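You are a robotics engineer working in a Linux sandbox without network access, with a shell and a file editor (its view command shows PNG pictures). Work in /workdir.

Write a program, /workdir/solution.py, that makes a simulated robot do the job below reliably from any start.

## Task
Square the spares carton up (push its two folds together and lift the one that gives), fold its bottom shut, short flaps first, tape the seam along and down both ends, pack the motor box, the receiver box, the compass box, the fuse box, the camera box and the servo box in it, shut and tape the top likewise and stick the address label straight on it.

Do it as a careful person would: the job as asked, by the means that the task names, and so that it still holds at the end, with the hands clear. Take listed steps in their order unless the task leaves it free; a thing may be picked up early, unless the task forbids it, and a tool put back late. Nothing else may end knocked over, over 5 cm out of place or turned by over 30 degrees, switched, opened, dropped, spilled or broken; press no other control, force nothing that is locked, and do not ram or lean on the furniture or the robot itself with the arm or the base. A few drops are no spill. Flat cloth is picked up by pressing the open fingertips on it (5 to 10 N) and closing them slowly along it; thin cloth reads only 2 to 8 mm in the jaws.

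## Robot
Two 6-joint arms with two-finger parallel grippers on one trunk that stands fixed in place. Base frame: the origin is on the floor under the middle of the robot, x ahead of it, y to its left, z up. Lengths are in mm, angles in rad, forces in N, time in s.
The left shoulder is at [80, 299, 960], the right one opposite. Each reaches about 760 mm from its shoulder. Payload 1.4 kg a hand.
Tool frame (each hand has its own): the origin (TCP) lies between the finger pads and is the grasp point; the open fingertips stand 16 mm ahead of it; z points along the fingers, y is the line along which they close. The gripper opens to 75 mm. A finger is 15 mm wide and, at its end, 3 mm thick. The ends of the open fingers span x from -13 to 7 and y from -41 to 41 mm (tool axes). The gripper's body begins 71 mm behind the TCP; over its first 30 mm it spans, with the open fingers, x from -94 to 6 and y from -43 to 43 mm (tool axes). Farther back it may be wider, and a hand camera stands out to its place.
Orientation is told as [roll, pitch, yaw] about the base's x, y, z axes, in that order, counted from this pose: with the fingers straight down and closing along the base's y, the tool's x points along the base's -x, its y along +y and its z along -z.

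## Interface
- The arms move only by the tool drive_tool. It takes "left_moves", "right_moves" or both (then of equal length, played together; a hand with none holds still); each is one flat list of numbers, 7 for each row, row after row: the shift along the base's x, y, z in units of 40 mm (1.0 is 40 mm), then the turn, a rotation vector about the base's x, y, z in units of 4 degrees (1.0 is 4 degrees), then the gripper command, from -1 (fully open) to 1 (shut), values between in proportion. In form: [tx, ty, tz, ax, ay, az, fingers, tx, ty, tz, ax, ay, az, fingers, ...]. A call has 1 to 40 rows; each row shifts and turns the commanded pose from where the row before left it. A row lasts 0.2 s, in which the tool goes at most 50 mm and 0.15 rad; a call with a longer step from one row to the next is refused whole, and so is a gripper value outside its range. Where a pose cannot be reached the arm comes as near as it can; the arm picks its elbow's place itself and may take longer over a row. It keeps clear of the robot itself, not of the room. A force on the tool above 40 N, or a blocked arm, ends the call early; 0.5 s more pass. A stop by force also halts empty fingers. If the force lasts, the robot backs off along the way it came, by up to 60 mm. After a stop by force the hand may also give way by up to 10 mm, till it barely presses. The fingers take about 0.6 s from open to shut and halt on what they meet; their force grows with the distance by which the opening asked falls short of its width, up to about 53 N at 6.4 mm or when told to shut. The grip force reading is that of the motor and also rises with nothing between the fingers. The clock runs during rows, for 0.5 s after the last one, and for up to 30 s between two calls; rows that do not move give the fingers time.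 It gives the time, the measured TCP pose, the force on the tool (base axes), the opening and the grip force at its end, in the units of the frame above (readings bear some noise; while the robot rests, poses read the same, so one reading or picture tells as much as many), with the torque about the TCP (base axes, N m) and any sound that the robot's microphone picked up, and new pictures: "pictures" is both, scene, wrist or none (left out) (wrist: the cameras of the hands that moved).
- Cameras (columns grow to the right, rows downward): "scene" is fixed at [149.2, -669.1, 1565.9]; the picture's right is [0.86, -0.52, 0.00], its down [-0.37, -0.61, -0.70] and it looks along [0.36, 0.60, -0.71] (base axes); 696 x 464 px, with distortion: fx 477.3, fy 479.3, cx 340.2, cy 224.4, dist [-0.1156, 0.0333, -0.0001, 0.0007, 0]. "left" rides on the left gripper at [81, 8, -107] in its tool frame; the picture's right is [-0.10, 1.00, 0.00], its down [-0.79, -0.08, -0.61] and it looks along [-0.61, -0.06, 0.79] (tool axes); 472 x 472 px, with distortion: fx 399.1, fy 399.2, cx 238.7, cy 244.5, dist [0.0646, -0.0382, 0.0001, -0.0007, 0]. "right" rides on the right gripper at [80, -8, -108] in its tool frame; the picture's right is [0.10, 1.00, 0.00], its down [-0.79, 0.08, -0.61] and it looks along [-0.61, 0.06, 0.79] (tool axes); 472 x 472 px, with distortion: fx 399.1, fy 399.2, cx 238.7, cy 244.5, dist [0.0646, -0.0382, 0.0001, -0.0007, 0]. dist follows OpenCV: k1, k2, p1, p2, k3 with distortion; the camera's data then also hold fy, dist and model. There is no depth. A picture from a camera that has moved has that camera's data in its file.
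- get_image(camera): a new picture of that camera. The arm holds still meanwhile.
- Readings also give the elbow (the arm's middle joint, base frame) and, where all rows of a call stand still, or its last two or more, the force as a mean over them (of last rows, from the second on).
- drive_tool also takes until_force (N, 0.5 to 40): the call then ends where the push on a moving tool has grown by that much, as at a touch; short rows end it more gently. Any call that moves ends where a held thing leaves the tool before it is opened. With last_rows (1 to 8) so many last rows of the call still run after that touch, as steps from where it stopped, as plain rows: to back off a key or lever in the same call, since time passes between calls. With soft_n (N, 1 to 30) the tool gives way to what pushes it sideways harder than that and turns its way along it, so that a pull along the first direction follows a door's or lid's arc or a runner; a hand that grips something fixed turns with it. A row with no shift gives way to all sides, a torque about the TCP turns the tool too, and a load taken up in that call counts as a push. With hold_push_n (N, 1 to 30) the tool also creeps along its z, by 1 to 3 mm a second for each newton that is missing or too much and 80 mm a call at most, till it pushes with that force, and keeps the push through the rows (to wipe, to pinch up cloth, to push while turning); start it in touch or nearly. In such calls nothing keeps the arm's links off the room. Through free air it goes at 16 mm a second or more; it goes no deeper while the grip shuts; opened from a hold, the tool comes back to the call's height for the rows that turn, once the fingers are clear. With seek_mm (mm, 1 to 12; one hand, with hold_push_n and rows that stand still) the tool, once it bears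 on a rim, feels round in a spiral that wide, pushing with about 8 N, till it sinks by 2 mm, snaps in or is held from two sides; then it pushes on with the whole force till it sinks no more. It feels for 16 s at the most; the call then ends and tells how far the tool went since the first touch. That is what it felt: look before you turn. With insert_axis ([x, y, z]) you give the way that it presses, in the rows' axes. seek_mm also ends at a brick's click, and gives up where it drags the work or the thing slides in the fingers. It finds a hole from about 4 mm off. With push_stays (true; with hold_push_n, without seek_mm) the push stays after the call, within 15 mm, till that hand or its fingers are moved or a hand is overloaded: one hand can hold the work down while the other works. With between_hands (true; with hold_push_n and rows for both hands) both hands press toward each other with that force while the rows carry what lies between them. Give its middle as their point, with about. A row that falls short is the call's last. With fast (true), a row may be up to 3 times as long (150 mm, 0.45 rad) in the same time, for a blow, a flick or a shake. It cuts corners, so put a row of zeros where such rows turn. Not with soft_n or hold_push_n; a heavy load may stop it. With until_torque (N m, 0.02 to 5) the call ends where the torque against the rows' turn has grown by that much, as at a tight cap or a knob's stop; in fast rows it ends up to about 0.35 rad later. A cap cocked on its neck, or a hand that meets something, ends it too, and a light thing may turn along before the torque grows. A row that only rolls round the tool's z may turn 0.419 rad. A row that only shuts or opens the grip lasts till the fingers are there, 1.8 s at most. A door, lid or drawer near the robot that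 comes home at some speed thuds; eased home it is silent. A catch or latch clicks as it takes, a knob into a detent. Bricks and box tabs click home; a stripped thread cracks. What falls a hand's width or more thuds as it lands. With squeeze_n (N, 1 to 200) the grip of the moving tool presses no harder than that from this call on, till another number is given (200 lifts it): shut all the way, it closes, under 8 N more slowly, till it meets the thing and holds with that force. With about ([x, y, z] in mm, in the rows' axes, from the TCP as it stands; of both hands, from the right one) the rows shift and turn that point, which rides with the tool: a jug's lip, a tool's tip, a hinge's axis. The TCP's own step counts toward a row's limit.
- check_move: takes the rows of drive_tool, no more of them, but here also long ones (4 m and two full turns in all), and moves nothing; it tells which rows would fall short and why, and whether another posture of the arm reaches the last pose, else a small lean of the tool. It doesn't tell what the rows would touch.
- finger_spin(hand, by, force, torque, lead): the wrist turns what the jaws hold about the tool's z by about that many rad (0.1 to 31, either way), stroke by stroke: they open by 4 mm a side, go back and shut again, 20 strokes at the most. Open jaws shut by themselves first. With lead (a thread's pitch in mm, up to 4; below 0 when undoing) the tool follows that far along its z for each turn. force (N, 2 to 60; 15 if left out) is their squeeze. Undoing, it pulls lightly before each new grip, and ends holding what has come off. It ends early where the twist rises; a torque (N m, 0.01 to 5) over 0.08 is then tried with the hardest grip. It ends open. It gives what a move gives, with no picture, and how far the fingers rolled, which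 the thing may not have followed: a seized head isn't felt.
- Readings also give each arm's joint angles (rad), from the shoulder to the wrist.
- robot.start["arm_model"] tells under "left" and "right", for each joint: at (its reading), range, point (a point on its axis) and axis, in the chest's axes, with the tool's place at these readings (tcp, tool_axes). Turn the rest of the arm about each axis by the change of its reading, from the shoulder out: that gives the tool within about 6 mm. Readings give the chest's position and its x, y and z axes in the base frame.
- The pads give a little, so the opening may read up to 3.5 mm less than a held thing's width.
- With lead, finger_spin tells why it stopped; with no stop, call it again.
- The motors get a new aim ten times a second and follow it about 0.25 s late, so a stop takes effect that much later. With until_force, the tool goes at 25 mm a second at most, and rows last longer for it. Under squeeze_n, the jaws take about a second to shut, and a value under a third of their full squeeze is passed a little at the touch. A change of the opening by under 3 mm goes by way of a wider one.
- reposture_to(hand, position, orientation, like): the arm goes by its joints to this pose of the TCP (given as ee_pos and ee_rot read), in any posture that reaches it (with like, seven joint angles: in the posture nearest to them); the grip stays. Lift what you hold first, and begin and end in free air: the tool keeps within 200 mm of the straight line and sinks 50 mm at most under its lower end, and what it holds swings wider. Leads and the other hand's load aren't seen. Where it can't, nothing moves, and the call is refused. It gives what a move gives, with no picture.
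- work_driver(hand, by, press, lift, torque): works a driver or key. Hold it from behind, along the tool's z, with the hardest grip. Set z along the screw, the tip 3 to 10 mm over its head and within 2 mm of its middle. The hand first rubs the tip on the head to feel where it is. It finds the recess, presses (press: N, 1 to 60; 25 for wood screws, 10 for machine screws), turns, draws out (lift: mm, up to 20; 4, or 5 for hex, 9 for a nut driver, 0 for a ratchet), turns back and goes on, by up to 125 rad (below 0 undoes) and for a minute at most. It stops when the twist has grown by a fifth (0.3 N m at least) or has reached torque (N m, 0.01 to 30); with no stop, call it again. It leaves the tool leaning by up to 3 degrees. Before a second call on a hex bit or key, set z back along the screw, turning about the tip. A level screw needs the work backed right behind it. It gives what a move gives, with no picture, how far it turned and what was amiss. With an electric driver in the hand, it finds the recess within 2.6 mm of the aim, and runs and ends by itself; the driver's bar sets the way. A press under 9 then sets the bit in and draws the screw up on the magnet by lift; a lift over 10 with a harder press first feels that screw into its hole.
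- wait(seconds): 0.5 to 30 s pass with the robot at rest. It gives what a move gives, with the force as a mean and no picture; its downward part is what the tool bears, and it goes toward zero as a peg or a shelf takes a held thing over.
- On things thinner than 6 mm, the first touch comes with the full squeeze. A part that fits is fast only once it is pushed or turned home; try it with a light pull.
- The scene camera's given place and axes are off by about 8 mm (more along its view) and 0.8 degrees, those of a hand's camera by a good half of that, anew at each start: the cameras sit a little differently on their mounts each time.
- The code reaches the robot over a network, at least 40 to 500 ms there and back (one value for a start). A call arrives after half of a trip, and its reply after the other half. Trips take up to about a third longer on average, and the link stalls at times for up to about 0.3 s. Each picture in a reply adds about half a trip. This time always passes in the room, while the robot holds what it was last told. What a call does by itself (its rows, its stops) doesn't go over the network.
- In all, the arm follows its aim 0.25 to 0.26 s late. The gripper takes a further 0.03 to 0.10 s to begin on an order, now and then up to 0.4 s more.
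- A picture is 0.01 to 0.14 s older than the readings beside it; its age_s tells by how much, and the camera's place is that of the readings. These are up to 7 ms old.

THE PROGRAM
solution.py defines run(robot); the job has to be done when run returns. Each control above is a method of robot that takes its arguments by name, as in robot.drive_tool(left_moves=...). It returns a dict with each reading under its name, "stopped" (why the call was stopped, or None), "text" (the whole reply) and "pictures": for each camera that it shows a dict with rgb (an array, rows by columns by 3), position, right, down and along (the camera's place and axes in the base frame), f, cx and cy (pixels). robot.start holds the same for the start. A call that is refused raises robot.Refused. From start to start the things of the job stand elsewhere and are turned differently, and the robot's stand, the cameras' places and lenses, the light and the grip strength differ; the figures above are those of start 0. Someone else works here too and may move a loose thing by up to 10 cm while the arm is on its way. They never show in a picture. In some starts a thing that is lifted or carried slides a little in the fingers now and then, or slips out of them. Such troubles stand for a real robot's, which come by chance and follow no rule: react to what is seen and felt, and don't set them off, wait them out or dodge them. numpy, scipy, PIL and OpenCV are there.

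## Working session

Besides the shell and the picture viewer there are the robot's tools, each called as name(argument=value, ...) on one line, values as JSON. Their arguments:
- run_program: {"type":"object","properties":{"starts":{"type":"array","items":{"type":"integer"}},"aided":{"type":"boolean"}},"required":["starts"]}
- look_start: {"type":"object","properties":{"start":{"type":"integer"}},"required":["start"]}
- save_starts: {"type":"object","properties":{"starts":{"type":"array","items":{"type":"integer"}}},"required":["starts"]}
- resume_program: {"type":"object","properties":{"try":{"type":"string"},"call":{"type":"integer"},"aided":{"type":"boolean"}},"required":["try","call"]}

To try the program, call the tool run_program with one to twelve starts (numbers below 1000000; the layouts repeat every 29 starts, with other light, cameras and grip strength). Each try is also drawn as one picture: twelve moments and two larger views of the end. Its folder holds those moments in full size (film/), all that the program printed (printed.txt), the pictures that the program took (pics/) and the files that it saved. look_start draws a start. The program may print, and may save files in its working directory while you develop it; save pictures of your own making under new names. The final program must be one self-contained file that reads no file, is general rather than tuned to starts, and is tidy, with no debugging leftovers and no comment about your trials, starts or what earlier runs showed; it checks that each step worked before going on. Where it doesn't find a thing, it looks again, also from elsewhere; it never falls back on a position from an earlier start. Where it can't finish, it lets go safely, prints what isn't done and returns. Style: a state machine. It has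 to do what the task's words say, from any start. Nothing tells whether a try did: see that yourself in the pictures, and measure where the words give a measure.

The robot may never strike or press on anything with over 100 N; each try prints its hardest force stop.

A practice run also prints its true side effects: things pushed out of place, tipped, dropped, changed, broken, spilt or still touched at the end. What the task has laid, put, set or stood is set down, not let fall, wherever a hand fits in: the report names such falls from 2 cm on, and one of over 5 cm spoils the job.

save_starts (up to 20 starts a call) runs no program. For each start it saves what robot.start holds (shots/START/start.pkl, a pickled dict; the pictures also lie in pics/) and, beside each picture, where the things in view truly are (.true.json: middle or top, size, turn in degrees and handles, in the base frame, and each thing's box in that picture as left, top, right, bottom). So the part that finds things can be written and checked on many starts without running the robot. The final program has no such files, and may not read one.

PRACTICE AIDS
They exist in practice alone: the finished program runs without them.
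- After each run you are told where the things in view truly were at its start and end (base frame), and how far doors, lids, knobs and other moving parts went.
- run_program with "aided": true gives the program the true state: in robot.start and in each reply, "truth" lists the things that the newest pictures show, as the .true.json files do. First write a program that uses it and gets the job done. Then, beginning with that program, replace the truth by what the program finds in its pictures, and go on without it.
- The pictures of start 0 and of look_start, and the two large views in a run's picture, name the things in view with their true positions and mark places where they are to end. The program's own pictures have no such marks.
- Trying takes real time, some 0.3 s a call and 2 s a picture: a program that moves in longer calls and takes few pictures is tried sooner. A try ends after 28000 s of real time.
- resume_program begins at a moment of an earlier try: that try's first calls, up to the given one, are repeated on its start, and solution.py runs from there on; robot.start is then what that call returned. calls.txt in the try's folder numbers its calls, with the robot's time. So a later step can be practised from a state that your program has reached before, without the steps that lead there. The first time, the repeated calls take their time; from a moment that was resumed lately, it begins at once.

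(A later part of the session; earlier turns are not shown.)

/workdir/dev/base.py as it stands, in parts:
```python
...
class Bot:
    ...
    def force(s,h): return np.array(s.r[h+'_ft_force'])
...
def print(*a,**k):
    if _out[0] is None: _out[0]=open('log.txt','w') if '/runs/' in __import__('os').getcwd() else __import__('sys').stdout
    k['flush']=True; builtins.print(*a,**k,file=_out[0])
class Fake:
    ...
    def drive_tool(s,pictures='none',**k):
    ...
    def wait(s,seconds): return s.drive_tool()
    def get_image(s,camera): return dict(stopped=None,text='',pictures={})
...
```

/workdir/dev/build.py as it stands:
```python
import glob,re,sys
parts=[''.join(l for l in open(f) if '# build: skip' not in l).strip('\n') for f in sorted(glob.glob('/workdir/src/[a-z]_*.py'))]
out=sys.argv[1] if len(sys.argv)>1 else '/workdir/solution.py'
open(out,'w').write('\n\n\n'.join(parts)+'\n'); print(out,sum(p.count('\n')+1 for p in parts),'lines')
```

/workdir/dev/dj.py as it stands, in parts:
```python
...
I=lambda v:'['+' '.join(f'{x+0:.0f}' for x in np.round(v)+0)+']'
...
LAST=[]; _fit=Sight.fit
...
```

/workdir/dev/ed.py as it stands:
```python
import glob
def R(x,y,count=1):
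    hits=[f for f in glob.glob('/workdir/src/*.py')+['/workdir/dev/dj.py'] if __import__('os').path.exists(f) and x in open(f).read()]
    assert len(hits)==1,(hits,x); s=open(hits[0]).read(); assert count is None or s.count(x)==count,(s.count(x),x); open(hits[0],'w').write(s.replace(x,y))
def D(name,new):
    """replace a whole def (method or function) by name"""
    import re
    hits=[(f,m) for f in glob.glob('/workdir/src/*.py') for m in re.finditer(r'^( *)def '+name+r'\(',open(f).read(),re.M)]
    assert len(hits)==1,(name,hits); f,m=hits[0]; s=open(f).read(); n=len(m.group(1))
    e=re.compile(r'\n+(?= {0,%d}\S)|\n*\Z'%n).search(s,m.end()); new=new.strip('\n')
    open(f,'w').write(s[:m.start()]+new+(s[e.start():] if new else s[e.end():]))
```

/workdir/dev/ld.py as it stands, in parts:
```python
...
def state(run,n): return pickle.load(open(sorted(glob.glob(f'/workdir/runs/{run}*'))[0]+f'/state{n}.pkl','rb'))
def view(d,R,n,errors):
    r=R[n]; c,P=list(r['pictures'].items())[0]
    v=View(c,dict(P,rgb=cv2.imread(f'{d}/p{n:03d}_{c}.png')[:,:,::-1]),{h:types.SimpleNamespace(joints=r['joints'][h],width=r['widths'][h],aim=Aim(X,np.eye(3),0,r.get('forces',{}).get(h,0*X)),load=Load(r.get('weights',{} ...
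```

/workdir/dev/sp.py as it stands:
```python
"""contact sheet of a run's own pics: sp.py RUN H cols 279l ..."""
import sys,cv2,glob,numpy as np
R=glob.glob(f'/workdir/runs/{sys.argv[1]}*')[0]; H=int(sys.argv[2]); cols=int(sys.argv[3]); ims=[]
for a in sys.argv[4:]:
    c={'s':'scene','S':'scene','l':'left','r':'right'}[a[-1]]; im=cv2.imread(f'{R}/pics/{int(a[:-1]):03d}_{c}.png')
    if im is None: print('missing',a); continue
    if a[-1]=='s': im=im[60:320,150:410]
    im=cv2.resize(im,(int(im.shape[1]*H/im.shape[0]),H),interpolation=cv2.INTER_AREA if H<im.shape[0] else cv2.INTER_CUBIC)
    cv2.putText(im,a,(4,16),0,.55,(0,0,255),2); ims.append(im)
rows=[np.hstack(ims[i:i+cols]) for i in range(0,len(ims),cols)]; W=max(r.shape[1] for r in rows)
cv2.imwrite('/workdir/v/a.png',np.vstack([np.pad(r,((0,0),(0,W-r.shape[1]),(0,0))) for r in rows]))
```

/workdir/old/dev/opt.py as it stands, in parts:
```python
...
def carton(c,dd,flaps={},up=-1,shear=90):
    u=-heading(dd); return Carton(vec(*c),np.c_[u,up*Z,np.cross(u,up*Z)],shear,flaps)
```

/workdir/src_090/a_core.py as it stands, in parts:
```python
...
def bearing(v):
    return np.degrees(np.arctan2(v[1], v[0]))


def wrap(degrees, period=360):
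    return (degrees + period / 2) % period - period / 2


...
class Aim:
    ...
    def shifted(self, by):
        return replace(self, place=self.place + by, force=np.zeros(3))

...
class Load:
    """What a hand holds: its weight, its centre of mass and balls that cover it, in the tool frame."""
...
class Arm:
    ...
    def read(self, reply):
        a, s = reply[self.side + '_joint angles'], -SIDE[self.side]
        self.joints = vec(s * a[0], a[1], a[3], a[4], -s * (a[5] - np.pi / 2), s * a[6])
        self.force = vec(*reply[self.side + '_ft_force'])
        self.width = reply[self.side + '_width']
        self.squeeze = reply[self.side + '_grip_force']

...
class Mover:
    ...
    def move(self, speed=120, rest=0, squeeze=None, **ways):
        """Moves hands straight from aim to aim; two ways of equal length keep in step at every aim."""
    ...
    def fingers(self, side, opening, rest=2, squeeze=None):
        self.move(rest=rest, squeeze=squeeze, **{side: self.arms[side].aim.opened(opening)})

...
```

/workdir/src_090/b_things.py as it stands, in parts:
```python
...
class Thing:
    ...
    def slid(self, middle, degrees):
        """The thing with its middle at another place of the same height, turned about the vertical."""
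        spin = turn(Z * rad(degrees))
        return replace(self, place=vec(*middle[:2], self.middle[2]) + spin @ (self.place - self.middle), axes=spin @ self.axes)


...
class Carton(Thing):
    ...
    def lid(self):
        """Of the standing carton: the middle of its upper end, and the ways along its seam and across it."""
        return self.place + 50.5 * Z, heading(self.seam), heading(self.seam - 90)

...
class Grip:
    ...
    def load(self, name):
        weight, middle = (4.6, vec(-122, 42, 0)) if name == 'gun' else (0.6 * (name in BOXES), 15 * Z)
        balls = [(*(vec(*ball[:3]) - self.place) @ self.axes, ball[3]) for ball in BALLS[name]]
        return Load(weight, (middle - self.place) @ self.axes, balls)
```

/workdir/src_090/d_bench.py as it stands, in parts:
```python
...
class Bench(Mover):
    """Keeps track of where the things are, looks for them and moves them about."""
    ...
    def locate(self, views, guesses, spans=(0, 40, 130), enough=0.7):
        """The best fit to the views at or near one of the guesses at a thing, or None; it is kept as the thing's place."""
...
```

View /workdir/v/f.png

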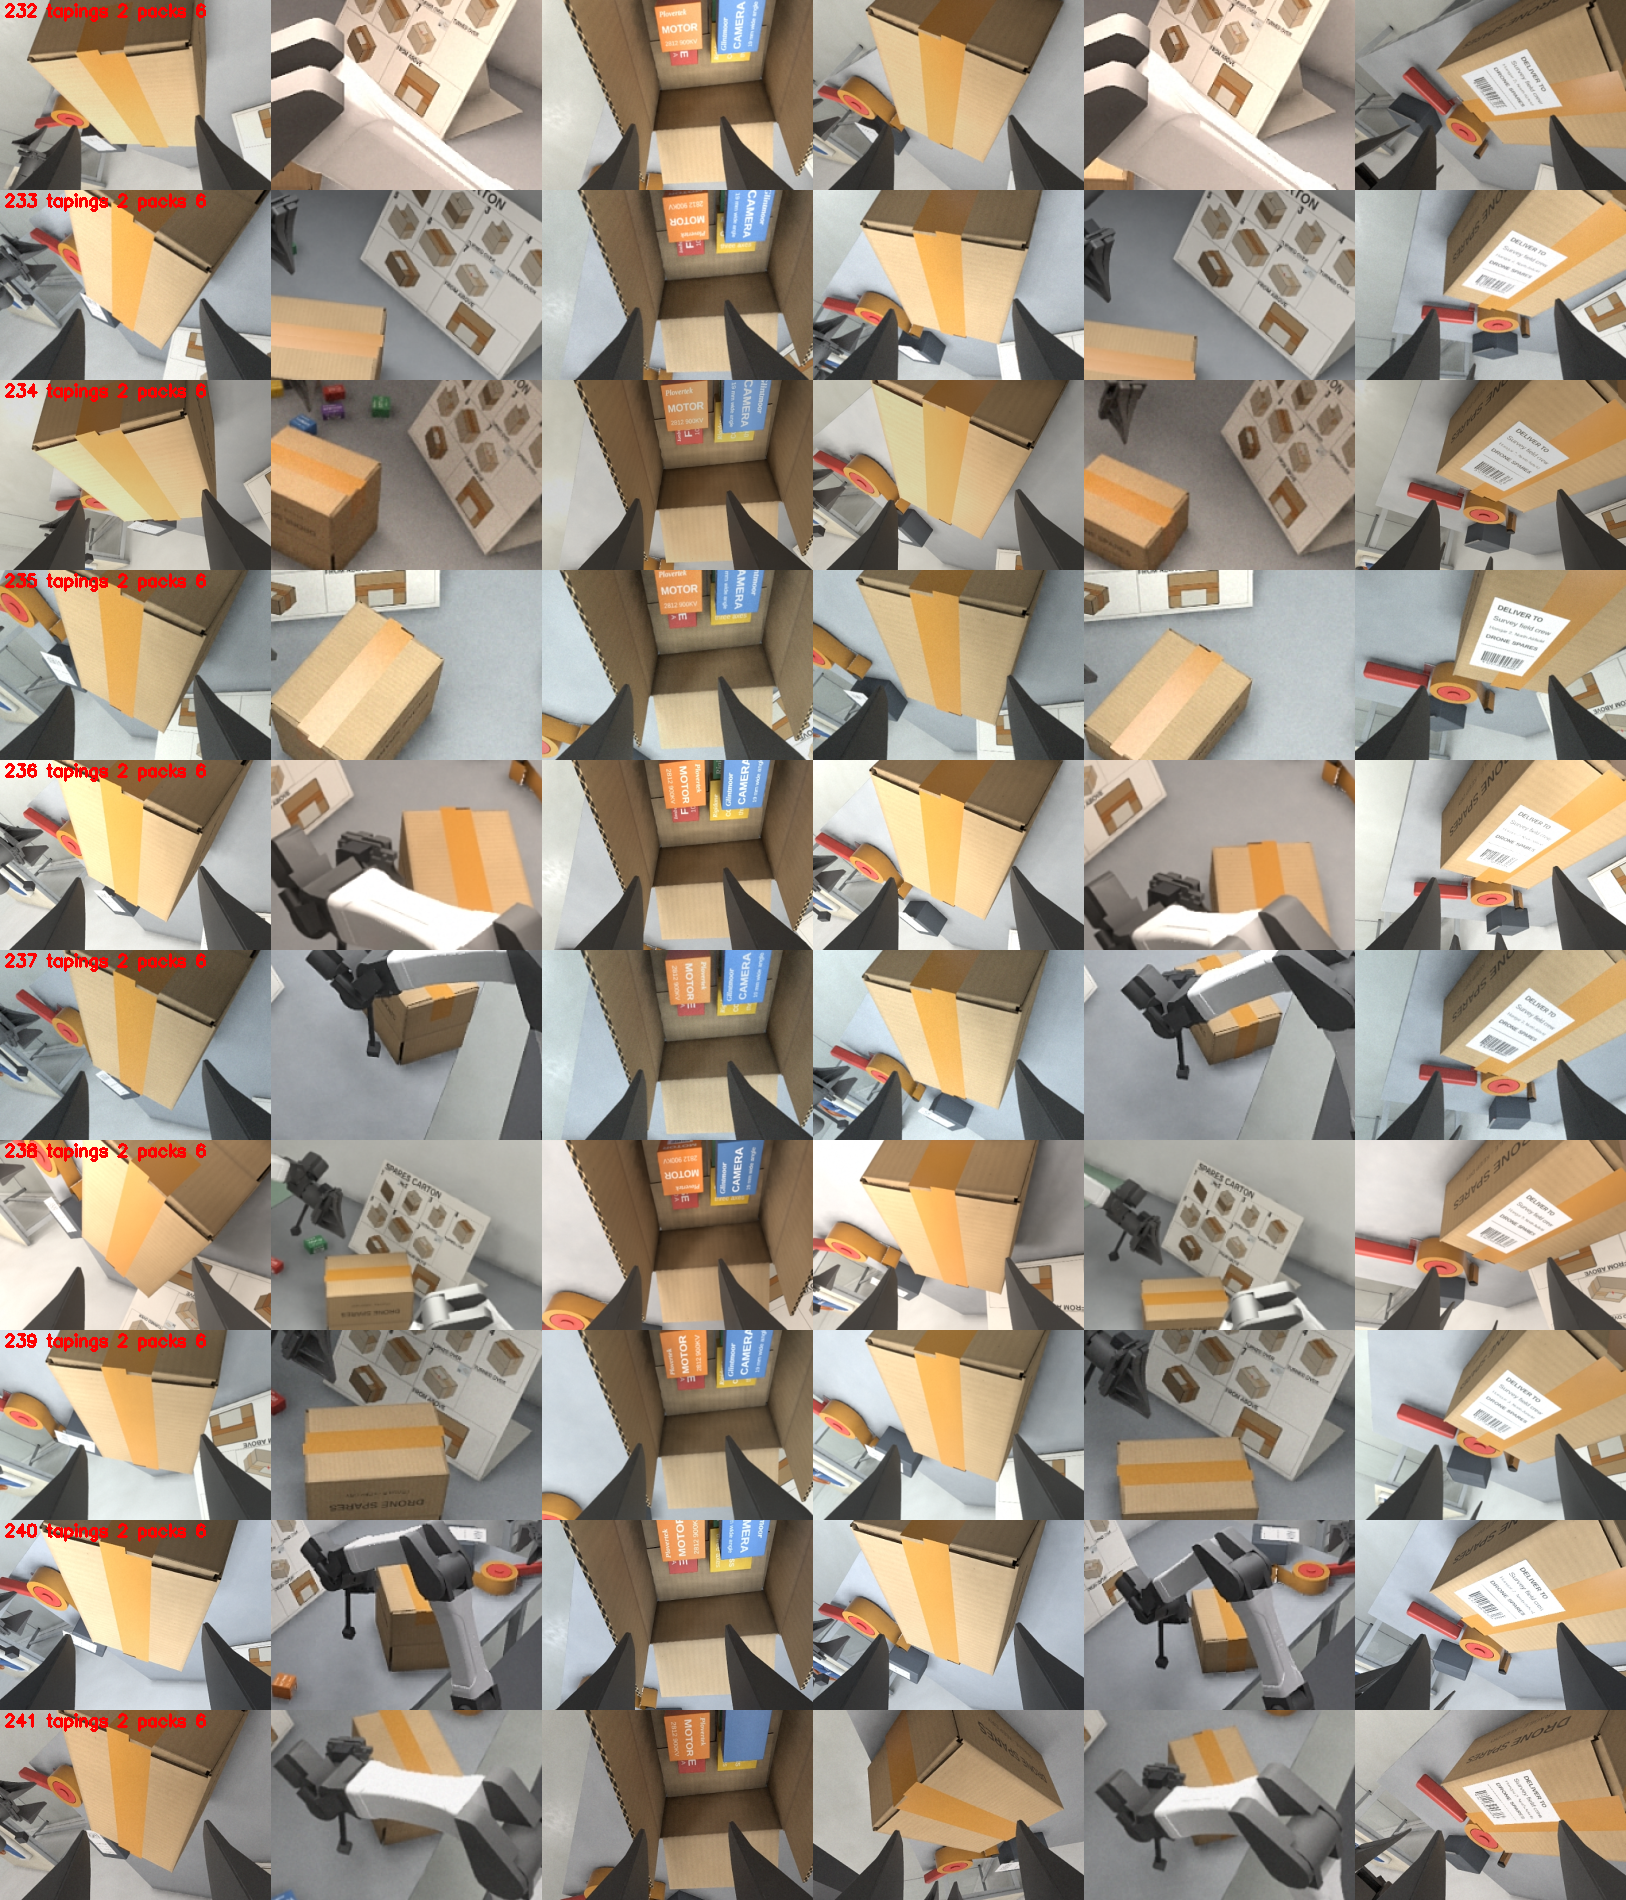

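View /workdir/v/e.png

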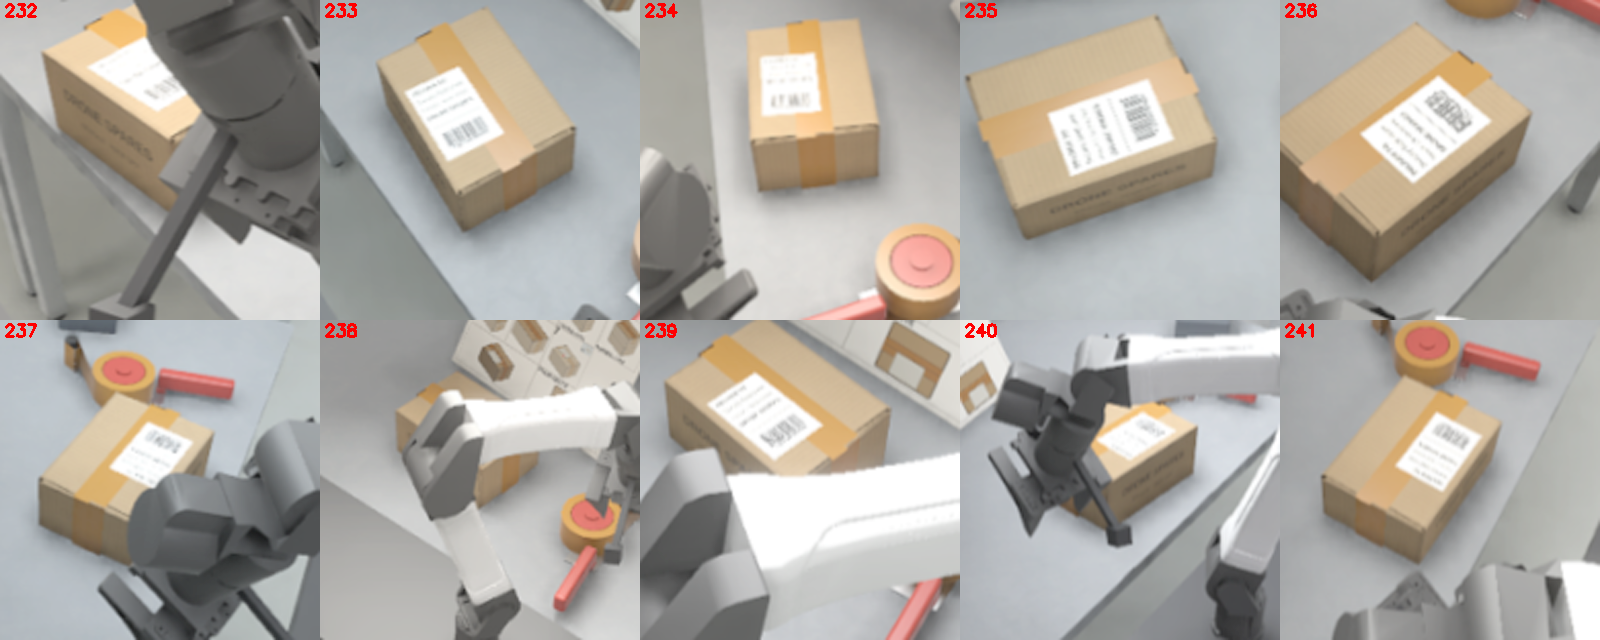

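```bash
cd /workdir; awk '$1>28 && $1<75' runs/090_start238/calls.txt | sed 's/ s drive_tool/d/; s/ s get_image/I/' | tr '\n' ';'; echo; ls runs/090_start238/pics | grep png | sed -n 17,36p | tr '\n' ' '; echo; python3 - <<'E'
import json,glob
L=sorted(glob.glob('/workdir/runs/090_start241/pics/*.json'))
for f in L:
    n=int(f.split('/')[-1][:3])
    if 430<n<570: d=json.load(open(f)); print(f.split('/')[-1][:5].replace('_',''), [round(x) for x in d['position']] if 'left' in f else '', end=' ')
E
grep -h -B3 "TROUBLE.*row 1 (right.*force" runs/0[4-8]*/log.txt | cut -c1-200 | head -30
```

```text
29 53.1I;30 53.5I;31 62.6I;32 63.1I;33 66.3d;34 66.6I;35 69.2d;36 71.2d;37 74.2d;38 74.4I;39 74.9I;40 77.9d;41 78.2I;42 78.7I;43 82.6d;44 83.8d;45 85.0d;46 86.0d;47 87.4d;48 88.9d;49 90.1d;50 91.3d;51 96.5d;52 98.4d;53 99.0I;54 99.4I;55 102.3d;56 102.6I;57 105.1d;58 107.1d;59 110.1d;60 110.4I;61 110.8I;62 112.6d;63 112.9I;64 113.3I;65 117.1d;66 118.3d;67 121.3d;68 122.7d;69 122.9I;70 123.3I;71 126.7d;72 127.0I;73 129.4d;74 132.8d;
036_right.png 037_scene.png 038_right.png 040_scene.png 042_right.png 047_right.png 049_scene.png 051_right.png 052_scene.png 066_right.png 067_scene.png 069_right.png 074_right.png 075_scene.png 077_right.png 078_scene.png 084_right.png 085_scene.png 087_left.png 092_left.png 
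433l [458, 272, 946] 449l [354, 294, 999] 451r  452s  455l [454, 276, 947] 457l [431, 260, 1014] 458s  467l [314, 273, 1006] 469r  470s  473l [465, 412, 968] 477l [466, 418, 970] 478s  480l [352, 462, 835] 481s  488l [533, 437, 943] 492l [538, 440, 944] 493s  495s  496l [402, 137, 1062] 497r  498l [402, 137, 1062] 499s  508l [403, 135, 1062] 511l [562, 270, 846] 515l [566, 268, 842] 516s  518l [378, 517, 843] 519s  526l [536, 608, 946] 530l [536, 607, 944] 531s  533s  534l [374, 120, 1061] 535r  536l [374, 120, 1061] 537s  546l [372, 122, 1062] 548l [359, 186, 1093] 550r  551s  565l [294, 258, 1011] 567r  568s  
```

```bash
cd /workdir; cat > solution.py <<'E'
def run(robot):
    print({k:v for k,v in robot.start.items() if k.startswith(('right_','clock','stopped '))})
    for i in range(2):
        r=robot.wait(seconds=.5); print(r['right_ee_pos'],r['right_ft_force'],r['right_width'])
    for c in ('scene','right'):
        r=robot.get_image(camera=c)
        print([{k:v for k,v in t.items() if k!='box'} for t in r.get('truth') or [] if 'gun' in t['name']])
E
python3 - <<'E'
import json,glob
L=sorted(glob.glob('/workdir/runs/090_start241/pics/*.json'))
for f in L:
    n=int(f.split('/')[-1][:3])
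    if 280<n<432: d=json.load(open(f)); print(f.split('/')[-1][:5].replace('_',''), [round(x) for x in d['position']] if 'left' in f else '', end=' ')
E
```

```text
281s  284l [358, 579, 924] 288l [361, 577, 925] 289s  291s  292l [415, 122, 1048] 293r  294l [415, 122, 1048] 295s  304l [416, 124, 1048] 307l [463, 446, 916] 311l [462, 446, 906] 312s  320l [462, 448, 902] 321s  329l [356, 298, 994] 331r  332s  335l [437, 437, 880] 339l [438, 436, 877] 340s  342l [486, 602, 877] 343s  350l [571, 404, 938] 354l [568, 406, 937] 355s  357s  358l [394, 156, 1062] 359r  360l [394, 156, 1062] 361s  369l [393, 154, 1062] 372l [334, 323, 922] 376l [342, 327, 926] 377s  379s  380l [384, 101, 1046] 381r  382l [384, 101, 1046] 383s  392l [383, 103, 1050] 395l [485, 359, 880] 399l [486, 360, 880] 400s  402l [558, 359, 884] 403s  410l [550, 570, 929] 414l [552, 569, 931] 415s  417s  418l [360, 132, 1060] 419r  420l [360, 132, 1060] 421s  430l [368, 136, 1060] 
```

resume_program(try="090_start238", call=44, aided=true)

```text
start 238: the program ran to its end; ended at 87 s after 4 calls; force stops 0; side effects: spares tape gun is still touched; picture: runs/091_start238/film.png
truly, at the start (base frame, mm): spares carton middle [367.0, 86.0, 742.0], turned -86.0 degrees; motor box middle [259.0, 331.0, 759.0], turned -134.0 degrees; spares carton inside top [323.0, 83.0, 823.0], turned -86.0 degrees; receiver box middle [352.0, 472.0, 752.0], turned 131.0 degrees; compass box middle [486.0, 279.0, 754.0], turned 154.0 degrees; fuse box middle [442.0, 368.0, 753.0], turned -84.0 degrees; camera box middle [434.0, 460.0, 758.0], turned 172.0 degrees; servo box middle [603.0, 336.0, 754.0], turned -21.0 degrees; address label middle [503.0, -464.0, 815.0], turned -78.0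 degrees; spares carton front bottom flap middle [276.0, 81.0, 742.0], turned to 0.0 degrees (shut 90.0, open 0.0); spares carton left bottom flap middle [278.0, 111.0, 748.0], turned to 0.0 degrees (shut 90.0, open 0.0); spares carton back bottom flap middle [286.0, -79.0, 751.0], turned to 0.0 degrees (shut 90.0, open 0.0); spares carton left wall middle [365.0, 116.0, 748.0], turned to 2.0 degrees (shut 90.0, open 0.0); spares carton back wall middle [377.0, -73.0, 751.0], turned to 178.0 degrees (shut 90.0, open 0.0); spares carton left top flap middle [453.0, 122.0, 748.0], turned to 0.0 degrees (shut 90.0, open 0.0); spares carton front top flap middle [458.0, 92.0, 742.0], turned to 0.0 degrees (shut 90.0, open 0.0)
truly, at the end (base frame, mm): spares carton middle [367.0, 86.0, 742.0], turned -86.0 degrees; motor box middle [259.0, 331.0, 759.0], turned -134.0 degrees; spares carton inside top [323.0, 83.0, 823.0], turned -86.0 degrees; receiver box middle [352.0, 472.0, 752.0], turned 131.0 degrees; compass box middle [486.0, 279.0, 754.0], turned 154.0 degrees; fuse box middle [442.0, 368.0, 753.0], turned -84.0 degrees; camera box middle [434.0, 460.0, 758.0], turned 172.0 degrees; servo box middle [603.0, 336.0, 754.0], turned -21.0 degrees; address label middle [503.0, -464.0, 815.0], turned -78.0 degrees; red tape gun middle [314.0, -435.0, 769.0], turned 57.0 degrees; label feeder middle [529.0, -459.0, 777.0], turned -78.0 degrees; spares carton right bottom flap middle [292.0, -109.0, 745.0], turned to -0.0 degrees (shut 90.0, open 0.0); spares carton back bottom flap middle [286.0, -79.0, 751.0], turned to 0.0 degrees (shut 90.0, open 0.0); spares carton back wall middle [377.0, -73.0, 751.0], turned to 178.0 degrees (shut 90.0, open 0.0)
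truly, parts that move: spares carton front bottom flap turns from 90 (shut) to 0 (open) degrees: 0 at the start, 0 to 0 on the way, 0 at the end; spares carton left bottom flap turns from 90 (shut) to 0 (open) degrees: 0 at the start, 0 to 0 on the way, 0 at the end; spares carton back bottom flap turns from 90 (shut) to 0 (open) degrees: 0 at the start, 0 to 0 on the way, 0 at the end; spares carton left wall turns from 90 (shut) to 0 (open) degrees: 2 at the start, 2 to 2 on the way, 2 at the end; spares carton back wall turns from 90 (shut) to 0 (open) degrees: 178 at the start, 178 to 178 on the way, 178 at the end; spares carton left top flap turns from 90 (shut) to 0 (open) degrees: 0 at the start, 0 to 0 on the way, 0 at the end; spares carton front top flap turns from 90 (shut) to 0 (open) degrees: 0 at the start, 0 to 0 on the way, 0 at the end; spares carton back top flap turns from 90 (shut) to 0 (open) degrees: 0 at the start, 0 to 0 on the way, 0 at the end
{'clock': 83.8, 'right_ee_pos': [291.8, -501.4, 764.8], 'right_ee_rot': [-0.042, -0.325, 1.021], 'right_ft_force': [0.1, -1.6, 8.9], 'right_torque': [0.57, 0.09, 0.07], 'right_width': 21.8, 'right_grip_force': 56.5, 'right_joint angles': [-0.756, 0.452, 0.0, 2.196, 0.52, 1.244, -1.775], 'right_elbow': [157.9, -393.0, 1198.1]}
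[291.8, -501.4, 764.8] [-0.4, -1.0, 8.7] 21.8
[291.8, -501.3, 764.7] [-1.0, -0.6, 9.2] 21.8
[{'name': 'red tape gun', 'centre': [314.0, -435.0, 769.0], 'size': [307.0, 125.0, 58.0], 'yaw': 57.0, 'tilt': 1, 'foot_top_z': [740.0, 799.0], 'handles': [[278.0, -523.0, 769.0]]}]
[{'name': 'red tape gun', 'centre': [314.0, -435.0, 769.0], 'size': [307.0, 125.0, 58.0], 'yaw': 57.0, 'tilt': 1, 'foot_top_z': [740.0, 799.0], 'handles': [[278.0, -523.0, 769.0]]}]
```

```bash
cd /workdir; cp solution_090.py solution.py
```

```text
(no output)
```

```bash
cd /workdir; cat > solution.py <<'E'
def run(robot):
    for w in (24,30,38,46,54,62,70,75):
        r=robot.drive_tool(right_moves=[0,0,0,0,0,0,1-w/37.5]); print(w,r['right_ee_pos'],r['right_ft_force'],r['right_width'],r['right_grip_force'],r['stopped'])
    for c in ('right',):
        r=robot.get_image(camera=c)
        print([{k:v for k,v in t.items() if k!='box'} for t in r.get('truth') or [] if 'gun' in t['name']])
E
python3 dev/sp.py 090_start241 250 6 395l 399l 402l 410l 414l 418l 433l 455l 457l 473l 477l 480l 488l 492l 496l 508l; cp v/a.png v/b.png
```

```text
(no output)
```

resume_program(try="090_start238", call=44, aided=true)

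```text
start 238: the program ran to its end; ended at 94 s after 9 calls; force stops 0; side effects: none; picture: runs/092_start238/film.png
truly, at the start (base frame, mm): spares carton middle [367.0, 86.0, 742.0], turned -86.0 degrees; motor box middle [259.0, 331.0, 759.0], turned -134.0 degrees; spares carton inside top [323.0, 83.0, 823.0], turned -86.0 degrees; receiver box middle [352.0, 472.0, 752.0], turned 131.0 degrees; compass box middle [486.0, 279.0, 754.0], turned 154.0 degrees; fuse box middle [442.0, 368.0, 753.0], turned -84.0 degrees; camera box middle [434.0, 460.0, 758.0], turned 172.0 degrees; servo box middle [603.0, 336.0, 754.0], turned -21.0 degrees; address label middle [503.0, -464.0, 815.0], turned -78.0 degrees; spares carton front bottom flap middle [276.0, 81.0, 742.0], turned to 0.0 degrees (shut 90.0, open 0.0); spares carton left bottom flap middle [278.0, 111.0, 748.0], turned to 0.0 degrees (shut 90.0, open 0.0); spares carton back bottom flap middle [286.0, -79.0, 751.0], turned to 0.0 degrees (shut 90.0, open 0.0); spares carton left wall middle [365.0, 116.0, 748.0], turned to 2.0 degrees (shut 90.0, open 0.0); spares carton back wall middle [377.0, -73.0, 751.0], turned to 178.0 degrees (shut 90.0, open 0.0); spares carton left top flap middle [453.0, 122.0, 748.0], turned to 0.0 degrees (shut 90.0, open 0.0); spares carton front top flap middle [458.0, 92.0, 742.0], turned to 0.0 degrees (shut 90.0, open 0.0)
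truly, at the end (base frame, mm): spares carton middle [367.0, 86.0, 742.0], turned -86.0 degrees; motor box middle [259.0, 331.0, 759.0], turned -134.0 degrees; spares carton inside top [323.0, 83.0, 823.0], turned -86.0 degrees; receiver box middle [352.0, 472.0, 752.0], turned 131.0 degrees; compass box middle [486.0, 279.0, 754.0], turned 154.0 degrees; fuse box middle [442.0, 368.0, 753.0], turned -84.0 degrees; camera box middle [434.0, 460.0, 758.0], turned 172.0 degrees; servo box middle [603.0, 336.0, 754.0], turned -21.0 degrees; address label middle [503.0, -464.0, 815.0], turned -78.0 degrees; red tape gun middle [311.0, -433.0, 769.0], turned 56.0 degrees; label feeder middle [529.0, -459.0, 777.0], turned -78.0 degrees; spares carton back bottom flap middle [286.0, -79.0, 751.0], turned to 0.0 degrees (shut 90.0, open 0.0); spares carton back wall middle [377.0, -73.0, 751.0], turned to 178.0 degrees (shut 90.0, open 0.0)
truly, parts that move: spares carton front bottom flap turns from 90 (shut) to 0 (open) degrees: 0 at the start, 0 to 0 on the way, 0 at the end; spares carton left bottom flap turns from 90 (shut) to 0 (open) degrees: 0 at the start, 0 to 0 on the way, 0 at the end; spares carton back bottom flap turns from 90 (shut) to 0 (open) degrees: 0 at the start, 0 to 0 on the way, 0 at the end; spares carton left wall turns from 90 (shut) to 0 (open) degrees: 2 at the start, 2 to 2 on the way, 2 at the end; spares carton back wall turns from 90 (shut) to 0 (open) degrees: 178 at the start, 178 to 178 on the way, 178 at the end; spares carton left top flap turns from 90 (shut) to 0 (open) degrees: 0 at the start, 0 to 0 on the way, 0 at the end; spares carton front top flap turns from 90 (shut) to 0 (open) degrees: 0 at the start, 0 to 0 on the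 way, 0 at the end; spares carton right bottom flap turns from 90 (shut) to 0 (open) degrees: -0 at the start, -0 to -0 on the way, -0 at the end
24 [286.2, -502.1, 758.9] [0.6, -0.5, 4.5] 23.8 1.5 None
30 [286.8, -502.5, 759.0] [-0.5, 0.7, 5.0] 29.8 0.1 None
38 [289.6, -504.2, 759.3] [-0.4, 0.8, 3.6] 37.8 0.0 None
46 [292.2, -506.9, 759.8] [1.0, 0.2, 4.1] 45.8 0.0 None
54 [294.2, -508.2, 760.2] [1.3, -0.4, 2.4] 53.6 0.1 None
62 [297.1, -510.2, 760.7] [0.8, -0.4, 5.4] 61.6 0.1 None
70 [298.8, -512.0, 761.5] [1.4, -1.1, 3.2] 69.4 0.0 None
75 [300.8, -513.5, 761.9] [1.7, -0.6, 3.6] 74.8 0.1 None
[{'name': 'red tape gun', 'centre': [311.0, -433.0, 769.0], 'size': [307.0, 125.0, 58.0], 'yaw': 56.0, 'tilt': 0, 'foot_top_z': [740.0, 798.0], 'handles': [[273.0, -520.0, 769.0]]}]
```

```bash
cd /workdir; cp solution_090.py solution.py; ls runs/092*/pics
```

```text
067_right.json
067_right.png
```

View /workdir/v/b.png

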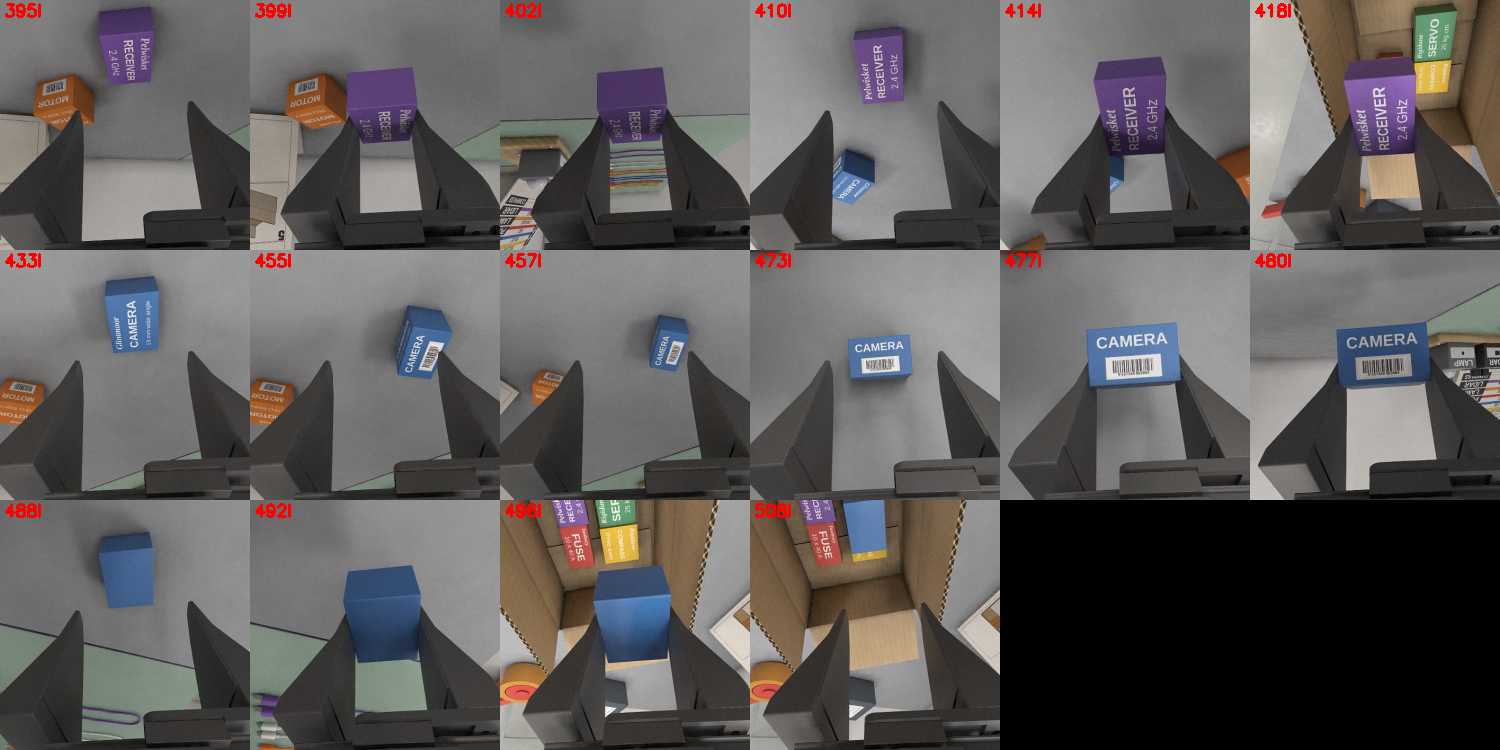

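```bash
cd /workdir; python3 - <<'E'
import sys; sys.path[:0]=['src','dev']
from e_job import *
import pickle,glob
out={'left':[],'right':[]}
for f in sorted(glob.glob('runs/079_*/log.pkl')+glob.glob('runs/085_*/log.pkl')):
    L=[]
    with open(f,'rb') as h:
        while True:
            try: x=pickle.load(h)
            except EOFError: break
            if 'right_width' in x: L.append(x)
    for s in out:
        for p,a,b in zip(L,L[1:],L[2:]):
            if 15<a[s+'_width']<65 and a[s+'_grip_force']>8 and b[s+'_width']>70 and a[s+'_ee_pos'][2]<800:
                d=np.subtract(b[s+'_ee_pos'],a[s+'_ee_pos'])
                out[s].append((p[s+'_ft_force'][2],a[s+'_ee_pos'][2]-p[s+'_ee_pos'][2],a[s+'_ft_force'][2],b[s+'_ft_force'][2],norm(d[:2]),d[2]))
np.set_printoptions(precision=1,suppress=True)
for s,o in out.items(): print(s,len(o)); print(np.percentile(o,[0,5,25,50,75,90,97,100],axis=0).T)
print(np.array(sorted(out['right'],key=lambda r:-r[4])[:16]))
E
```

```text
left 68
[[-1.4 -0.5  0.6  1.4  2.7  3.5  3.8  5.1]
 [-2.8 -1.3 -0.2 -0.1  0.1  0.2  0.3  0.7]
 [ 0.3  0.5  1.2  2.2  2.9  3.7  5.   6.6]
 [-0.7 -0.4  0.   0.5  0.9  1.5  4.2  5.1]
 [ 0.1  0.1  0.3  0.8  1.3  2.6  9.4 12.7]
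 [-5.6 -3.9 -1.8 -0.7 -0.1  0.3  0.8  1.8]]
right 80
[[-4.6 -3.8 -2.  -0.3  1.5  2.7  4.3  5.1]
 [-4.6 -1.6 -0.8 -0.6 -0.4 -0.2 -0.1  0. ]
 [ 0.   0.6  2.3  3.5  6.   7.   8.   9.3]
 [-0.8 -0.5 -0.   0.5  2.5  4.   5.4  8.4]
 [ 0.1  0.2  1.   2.9  4.4  6.5  9.8 17.2]
 [-9.1 -7.  -5.3 -3.4 -0.9  0.3  0.5  0.7]]
[[ 1.5 -0.5  7.9  7.  17.2 -0.9]
 [ 2.9 -0.3  6.2  8.4 17.1 -1.6]
 [ 2.1 -0.1  6.8  2.6  9.8 -7. ]
 [-0.5 -1.1  3.1  1.4  9.7 -9.1]
 [ 5.1 -0.8  9.3  5.5  8.2 -2.1]
 [-0.6 -4.6  0.   1.2  7.6 -7.3]
 [-3.  -0.1  2.2 -0.1  6.9 -3.6]
 [-1.1 -1.7  0.8  0.1  6.5 -5.5]
 [ 3.6 -0.2  6.5  0.8  6.5 -8.5]
 [-0.4 -0.8  2.5 -0.2  6.4 -5.4]
 [-1.6 -1.2  2.2  0.2  6.  -4.1]
 [ 1.  -0.6  5.8  4.4  5.8 -1.5]
 [-2.6 -0.8  2.4  0.2  5.8 -3.9]
 [-2.7 -0.7  1.8 -0.2  5.7 -2.6]
 [-3.8 -0.8  0.3  0.3  5.  -3.6]
 [ 0.1 -0.1  3.5  1.4  4.8 -6.6]]
```

```bash
cd /workdir; cat dev/ld.py dev/vl.py; grep -A4 "== stick_label" runs/085_start21[23]/log.txt | cut -c1-140; ls runs/085_start212 | grep "^p" | tail -12
```

```text
import sys; sys.path.insert(0,'/workdir/dev')
from dj import *
CASTS={}
def load(run):
    d=sorted(glob.glob(f'/workdir/runs/{run}*'))[0]; f=open(d+'/log.pkl','rb'); L=[]
    while True:
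        try: L.append(pickle.load(f))
        except EOFError: return d,{r['n']:r for r in L if 'n' in r},[r for r in L if 'locate' in r]
def state(run,n): return pickle.load(open(sorted(glob.glob(f'/workdir/runs/{run}*'))[0]+f'/state{n}.pkl','rb'))
def view(d,R,n,errors):
    r=R[n]; c,P=list(r['pictures'].items())[0]
    v=View(c,dict(P,rgb=cv2.imread(f'{d}/p{n:03d}_{c}.png')[:,:,::-1]),{h:types.SimpleNamespace(joints=r['joints'][h],width=r['widths'][h],aim=Aim(X,np.eye(3),0,r.get('forces',{}).get(h,0*X)),load=Load(r.get('weights',{}).get(h,0))) for h in SIDE},CASTS.setdefault((d,c),[])); v.settle(errors); v.n=n; return v
"""draw a logged locate: python3 dev/vl.py run n [run n]"""
import sys; sys.path.insert(0,'/workdir/dev')
from ld import *
import see
ims=[]
for run,n in zip(sys.argv[1::2],sys.argv[2::2]):
    d,R,L=load(run); l=[l for l in L if l['locate'][0]==int(n)][0]
    b=Bench.__new__(Bench); b.sight=Sight(); b.random=b.sight.random; b.sight.errors=l['errors']; b.things=dict(l['things']); V=[view(d,R,n,l['errors']) for n in l['locate']]
    LAST.clear(); f=b.locate(V,l['guesses']) or max(LAST).thing; print(show(f),l['true'] and show(l['true']),[(I(x.thing.place),round(x.support,2)) for x in LAST[:10]])
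    ims+=[see.draw(v,[f],430,True) for v in V]
see.sheet(ims,3)
runs/085_start212/log.txt:== stick_label #652 t=1115
runs/085_start212/log.txt-  #654 R[401 -23 912] e[2 0 -2] F[-1 0 0] w0 lt=94 rt=94 th=88 
runs/085_start212/log.txt-  #655 R[401 -23 914] e[2 0 0] F[0 -1 0] w0 lt=94 rt=94 th=88 
runs/085_start212/log.txt- labelfit sup0.78/80 [0 -1 -6]
runs/085_start212/log.txt-  #659 R[397 -25 852] e[-2 -1 -2] F[0 1 0] w0 lt=94 rt=94 th=88 
--
runs/085_start213/log.txt:== stick_label #618 t=1075
runs/085_start213/log.txt-  #620 R[395 -19 914] e[1 1 1] F[-1 0 1] w0 lt=94 th=88 
runs/085_start213/log.txt- labelfit sup0.93/91 [-4 -3 -7]
runs/085_start213/log.txt-  #624 R[399 -19 856] e[1 1 2] F[0 0 1] w0 lt=94 rt=95 th=88 
runs/085_start213/log.txt-  #627 L[397 45 843] e[-3 3 -1] F[-1 0 4] w0 lt=94 rt=95 th=88 
p638_scene.png
p641_right.png
p642_scene.png
p657_left.png
p658_scene.png
p670_left.png
p672_right.png
p673_scene.png
p675_left.png
p676_scene.png
pics
printed.txt
```

```bash
cd /workdir; cat > /tmp/t.py <<'E'
import sys; sys.path.insert(0,'/workdir/dev')
from ld import *
for run in sys.argv[1:]:
    d,R,L=load(run); n=int(re.findall(r'== stick_label #(\d+)',open(d+'/log.txt').read())[0]); S=state(run,n)
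    ns=[k for k in range(n+1,n+9) if k in R and R[k]['pictures']][:2]
    b=Bench.__new__(Bench); b.sight=S['sight']; b.random=b.sight.random; V=[view(d,R,k,b.sight.errors) for k in ns]
    known=(S['guesses'] or [S['things']['carton']])[0]; o=run[-3:]
    for off in [(0,0,0),(30,20,0),(-30,80,0)]:
        b.things=dict(S['things']); LAST.clear(); t=time.time()
        f=b.locate(V,[known.slid(known.place+off,0)])
        o+=f" | {I(f.place-known.place)+' %.1f'%(f.seam-known.seam) if f else None} {max(LAST).support:.2f}/{max(LAST).count} {time.time()-t:.0f}s"
    print(o,flush=True)
E
(timeout 280 python3 /tmp/t.py 079_start{202..211} > /tmp/o1 2>&1 &) ; timeout 280 python3 /tmp/t.py 085_start{212..221}; sleep 5; cat /tmp/o1
```

```text
212 | None 0.48/149 0s | None 0.47/147 0s | None 0.48/148 0s
213 | None 0.60/192 1s | None 0.61/190 1s | None 0.61/191 1s
214 | None 0.53/162 1s | None 0.52/158 1s | None 0.50/154 0s
215 | None 0.56/147 1s | None 0.56/147 1s | [-1 137 0] -0.3 0.90/87 1s
216 | [-1 -2 0] 0.4 0.72/174 0s | [-1 -2 0] 0.4 0.73/177 0s | [-1 -2 0] 0.4 0.73/175 1s
217 | None 0.66/219 2s | None 0.66/219 2s | None 0.66/216 2s
218 | None 0.67/150 1s | None 0.68/156 1s | None 0.68/156 1s
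219 | None 0.59/164 1s | None 0.59/166 1s | None 0.59/164 1s
220 | [2 1 0] 0.1 0.77/168 0s | [1 2 0] 0.2 0.78/172 0s | [1 2 0] 0.2 0.77/171 0s
221 | [1 1 0] -0.2 0.87/159 0s | [1 1 0] -0.2 0.88/154 0s | [1 0 0] -0.1 0.87/151 0s
202 | None 0.65/158 1s | None 0.65/157 1s | None 0.62/159 1s
203 | [0 1 0] -0.1 0.76/150 0s | [0 1 0] -0.1 0.76/151 0s | [0 1 0] -0.1 0.76/150 1s
204 | None 0.66/154 1s | None 0.65/152 1s | None 0.65/152 1s
205 | None 0.63/156 1s | None 0.64/152 1s | [1 133 0] -0.5 0.89/95 1s
206 | None 0.64/150 1s | None 0.63/146 1s | None 0.63/145 1s
207 | None 0.58/149 1s | None 0.59/150 1s | None 0.58/151 1s
208 | None 0.59/174 1s | None 0.60/164 2s | None 0.60/163 1s
209 | None 0.55/145 1s | None 0.55/144 1s | None 0.55/145 1s
```

```bash
cd /workdir; cat > /tmp/t2.py <<'E'
import sys; sys.path.insert(0,'/workdir/dev')
from ld import *
import __main__; __main__.Refused=Exception
N=0
for f in sorted(glob.glob('/workdir/runs/0[5-8]*/log.pkl')):
    try: d,R,L=load(f.split('/')[-2])
    except Exception as e: continue
    if len(L)<40: continue
    N+=1; log=open(d+'/log.txt').read(); o=[]
    for l in L:
        t,g=l['true'],l['guesses'][0]
        if t is not None and norm((t.middle-g.middle)[:2])>(30 if g.name!='carton' else 45): o.append(f"{l['state']}:{g.name}#{l['locate'][0]}:{norm((t.middle-g.middle)[:2]):.0f}")
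    if o and 'TROUBLE' not in log: print(d[-12:],*o[:4])
print(N)
E
timeout 400 python3 /tmp/t2.py
```

```text
059_start109 clear_boxes:servo#52:51
075_start178 pack:servo#333:70
085_start215 pack:camera#384:60
085_start220 pack:fuse#347:84 pack:fuse#349:84
47
```

```bash
cd /workdir; python3 - <<'E'
import sys; sys.path.insert(0,'dev')
from ed import *
D('release','''
    def release(self, side, opening):
        """Lets go; a hand that presses down first eases off, lest it sink as the jaws open."""
        arm = self.arms[side]
        arm.load = Load()
        del self.held[side]
        with suppress(Trouble):
            self.move(rest=1, **{side: arm.aim})
            if arm.force[2] > 5:
                self.move(rest=1, **{side: arm.aim.shifted(min(arm.force[2] - 3, 6) * Z)})
        self.fingers(side, opening, 3)
''')
R("""        if abs(wrap(bearing(label.axes[:, 0]) - carton.seam, 180)) > 8:
""","""        top, seam, far = carton.lid()
        if abs(wrap(bearing(label.axes[:, 0]) - carton.seam, 180)) > 8 or (abs((label.place - top) @ np.c_[seam, far]) > (56, 45)).any():
""")
E
timeout 400 python3 dev/sim.py 3 2>&1 | tail -5; python3 dev/build.py; cp solution.py solution_093.py; rm -rf src_093; cp -r src src_093
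```

```text
3: t=938 cpu=36 pics=180 clear=2 pack=7 skew=-10
/workdir/solution.py 2069 lines
```

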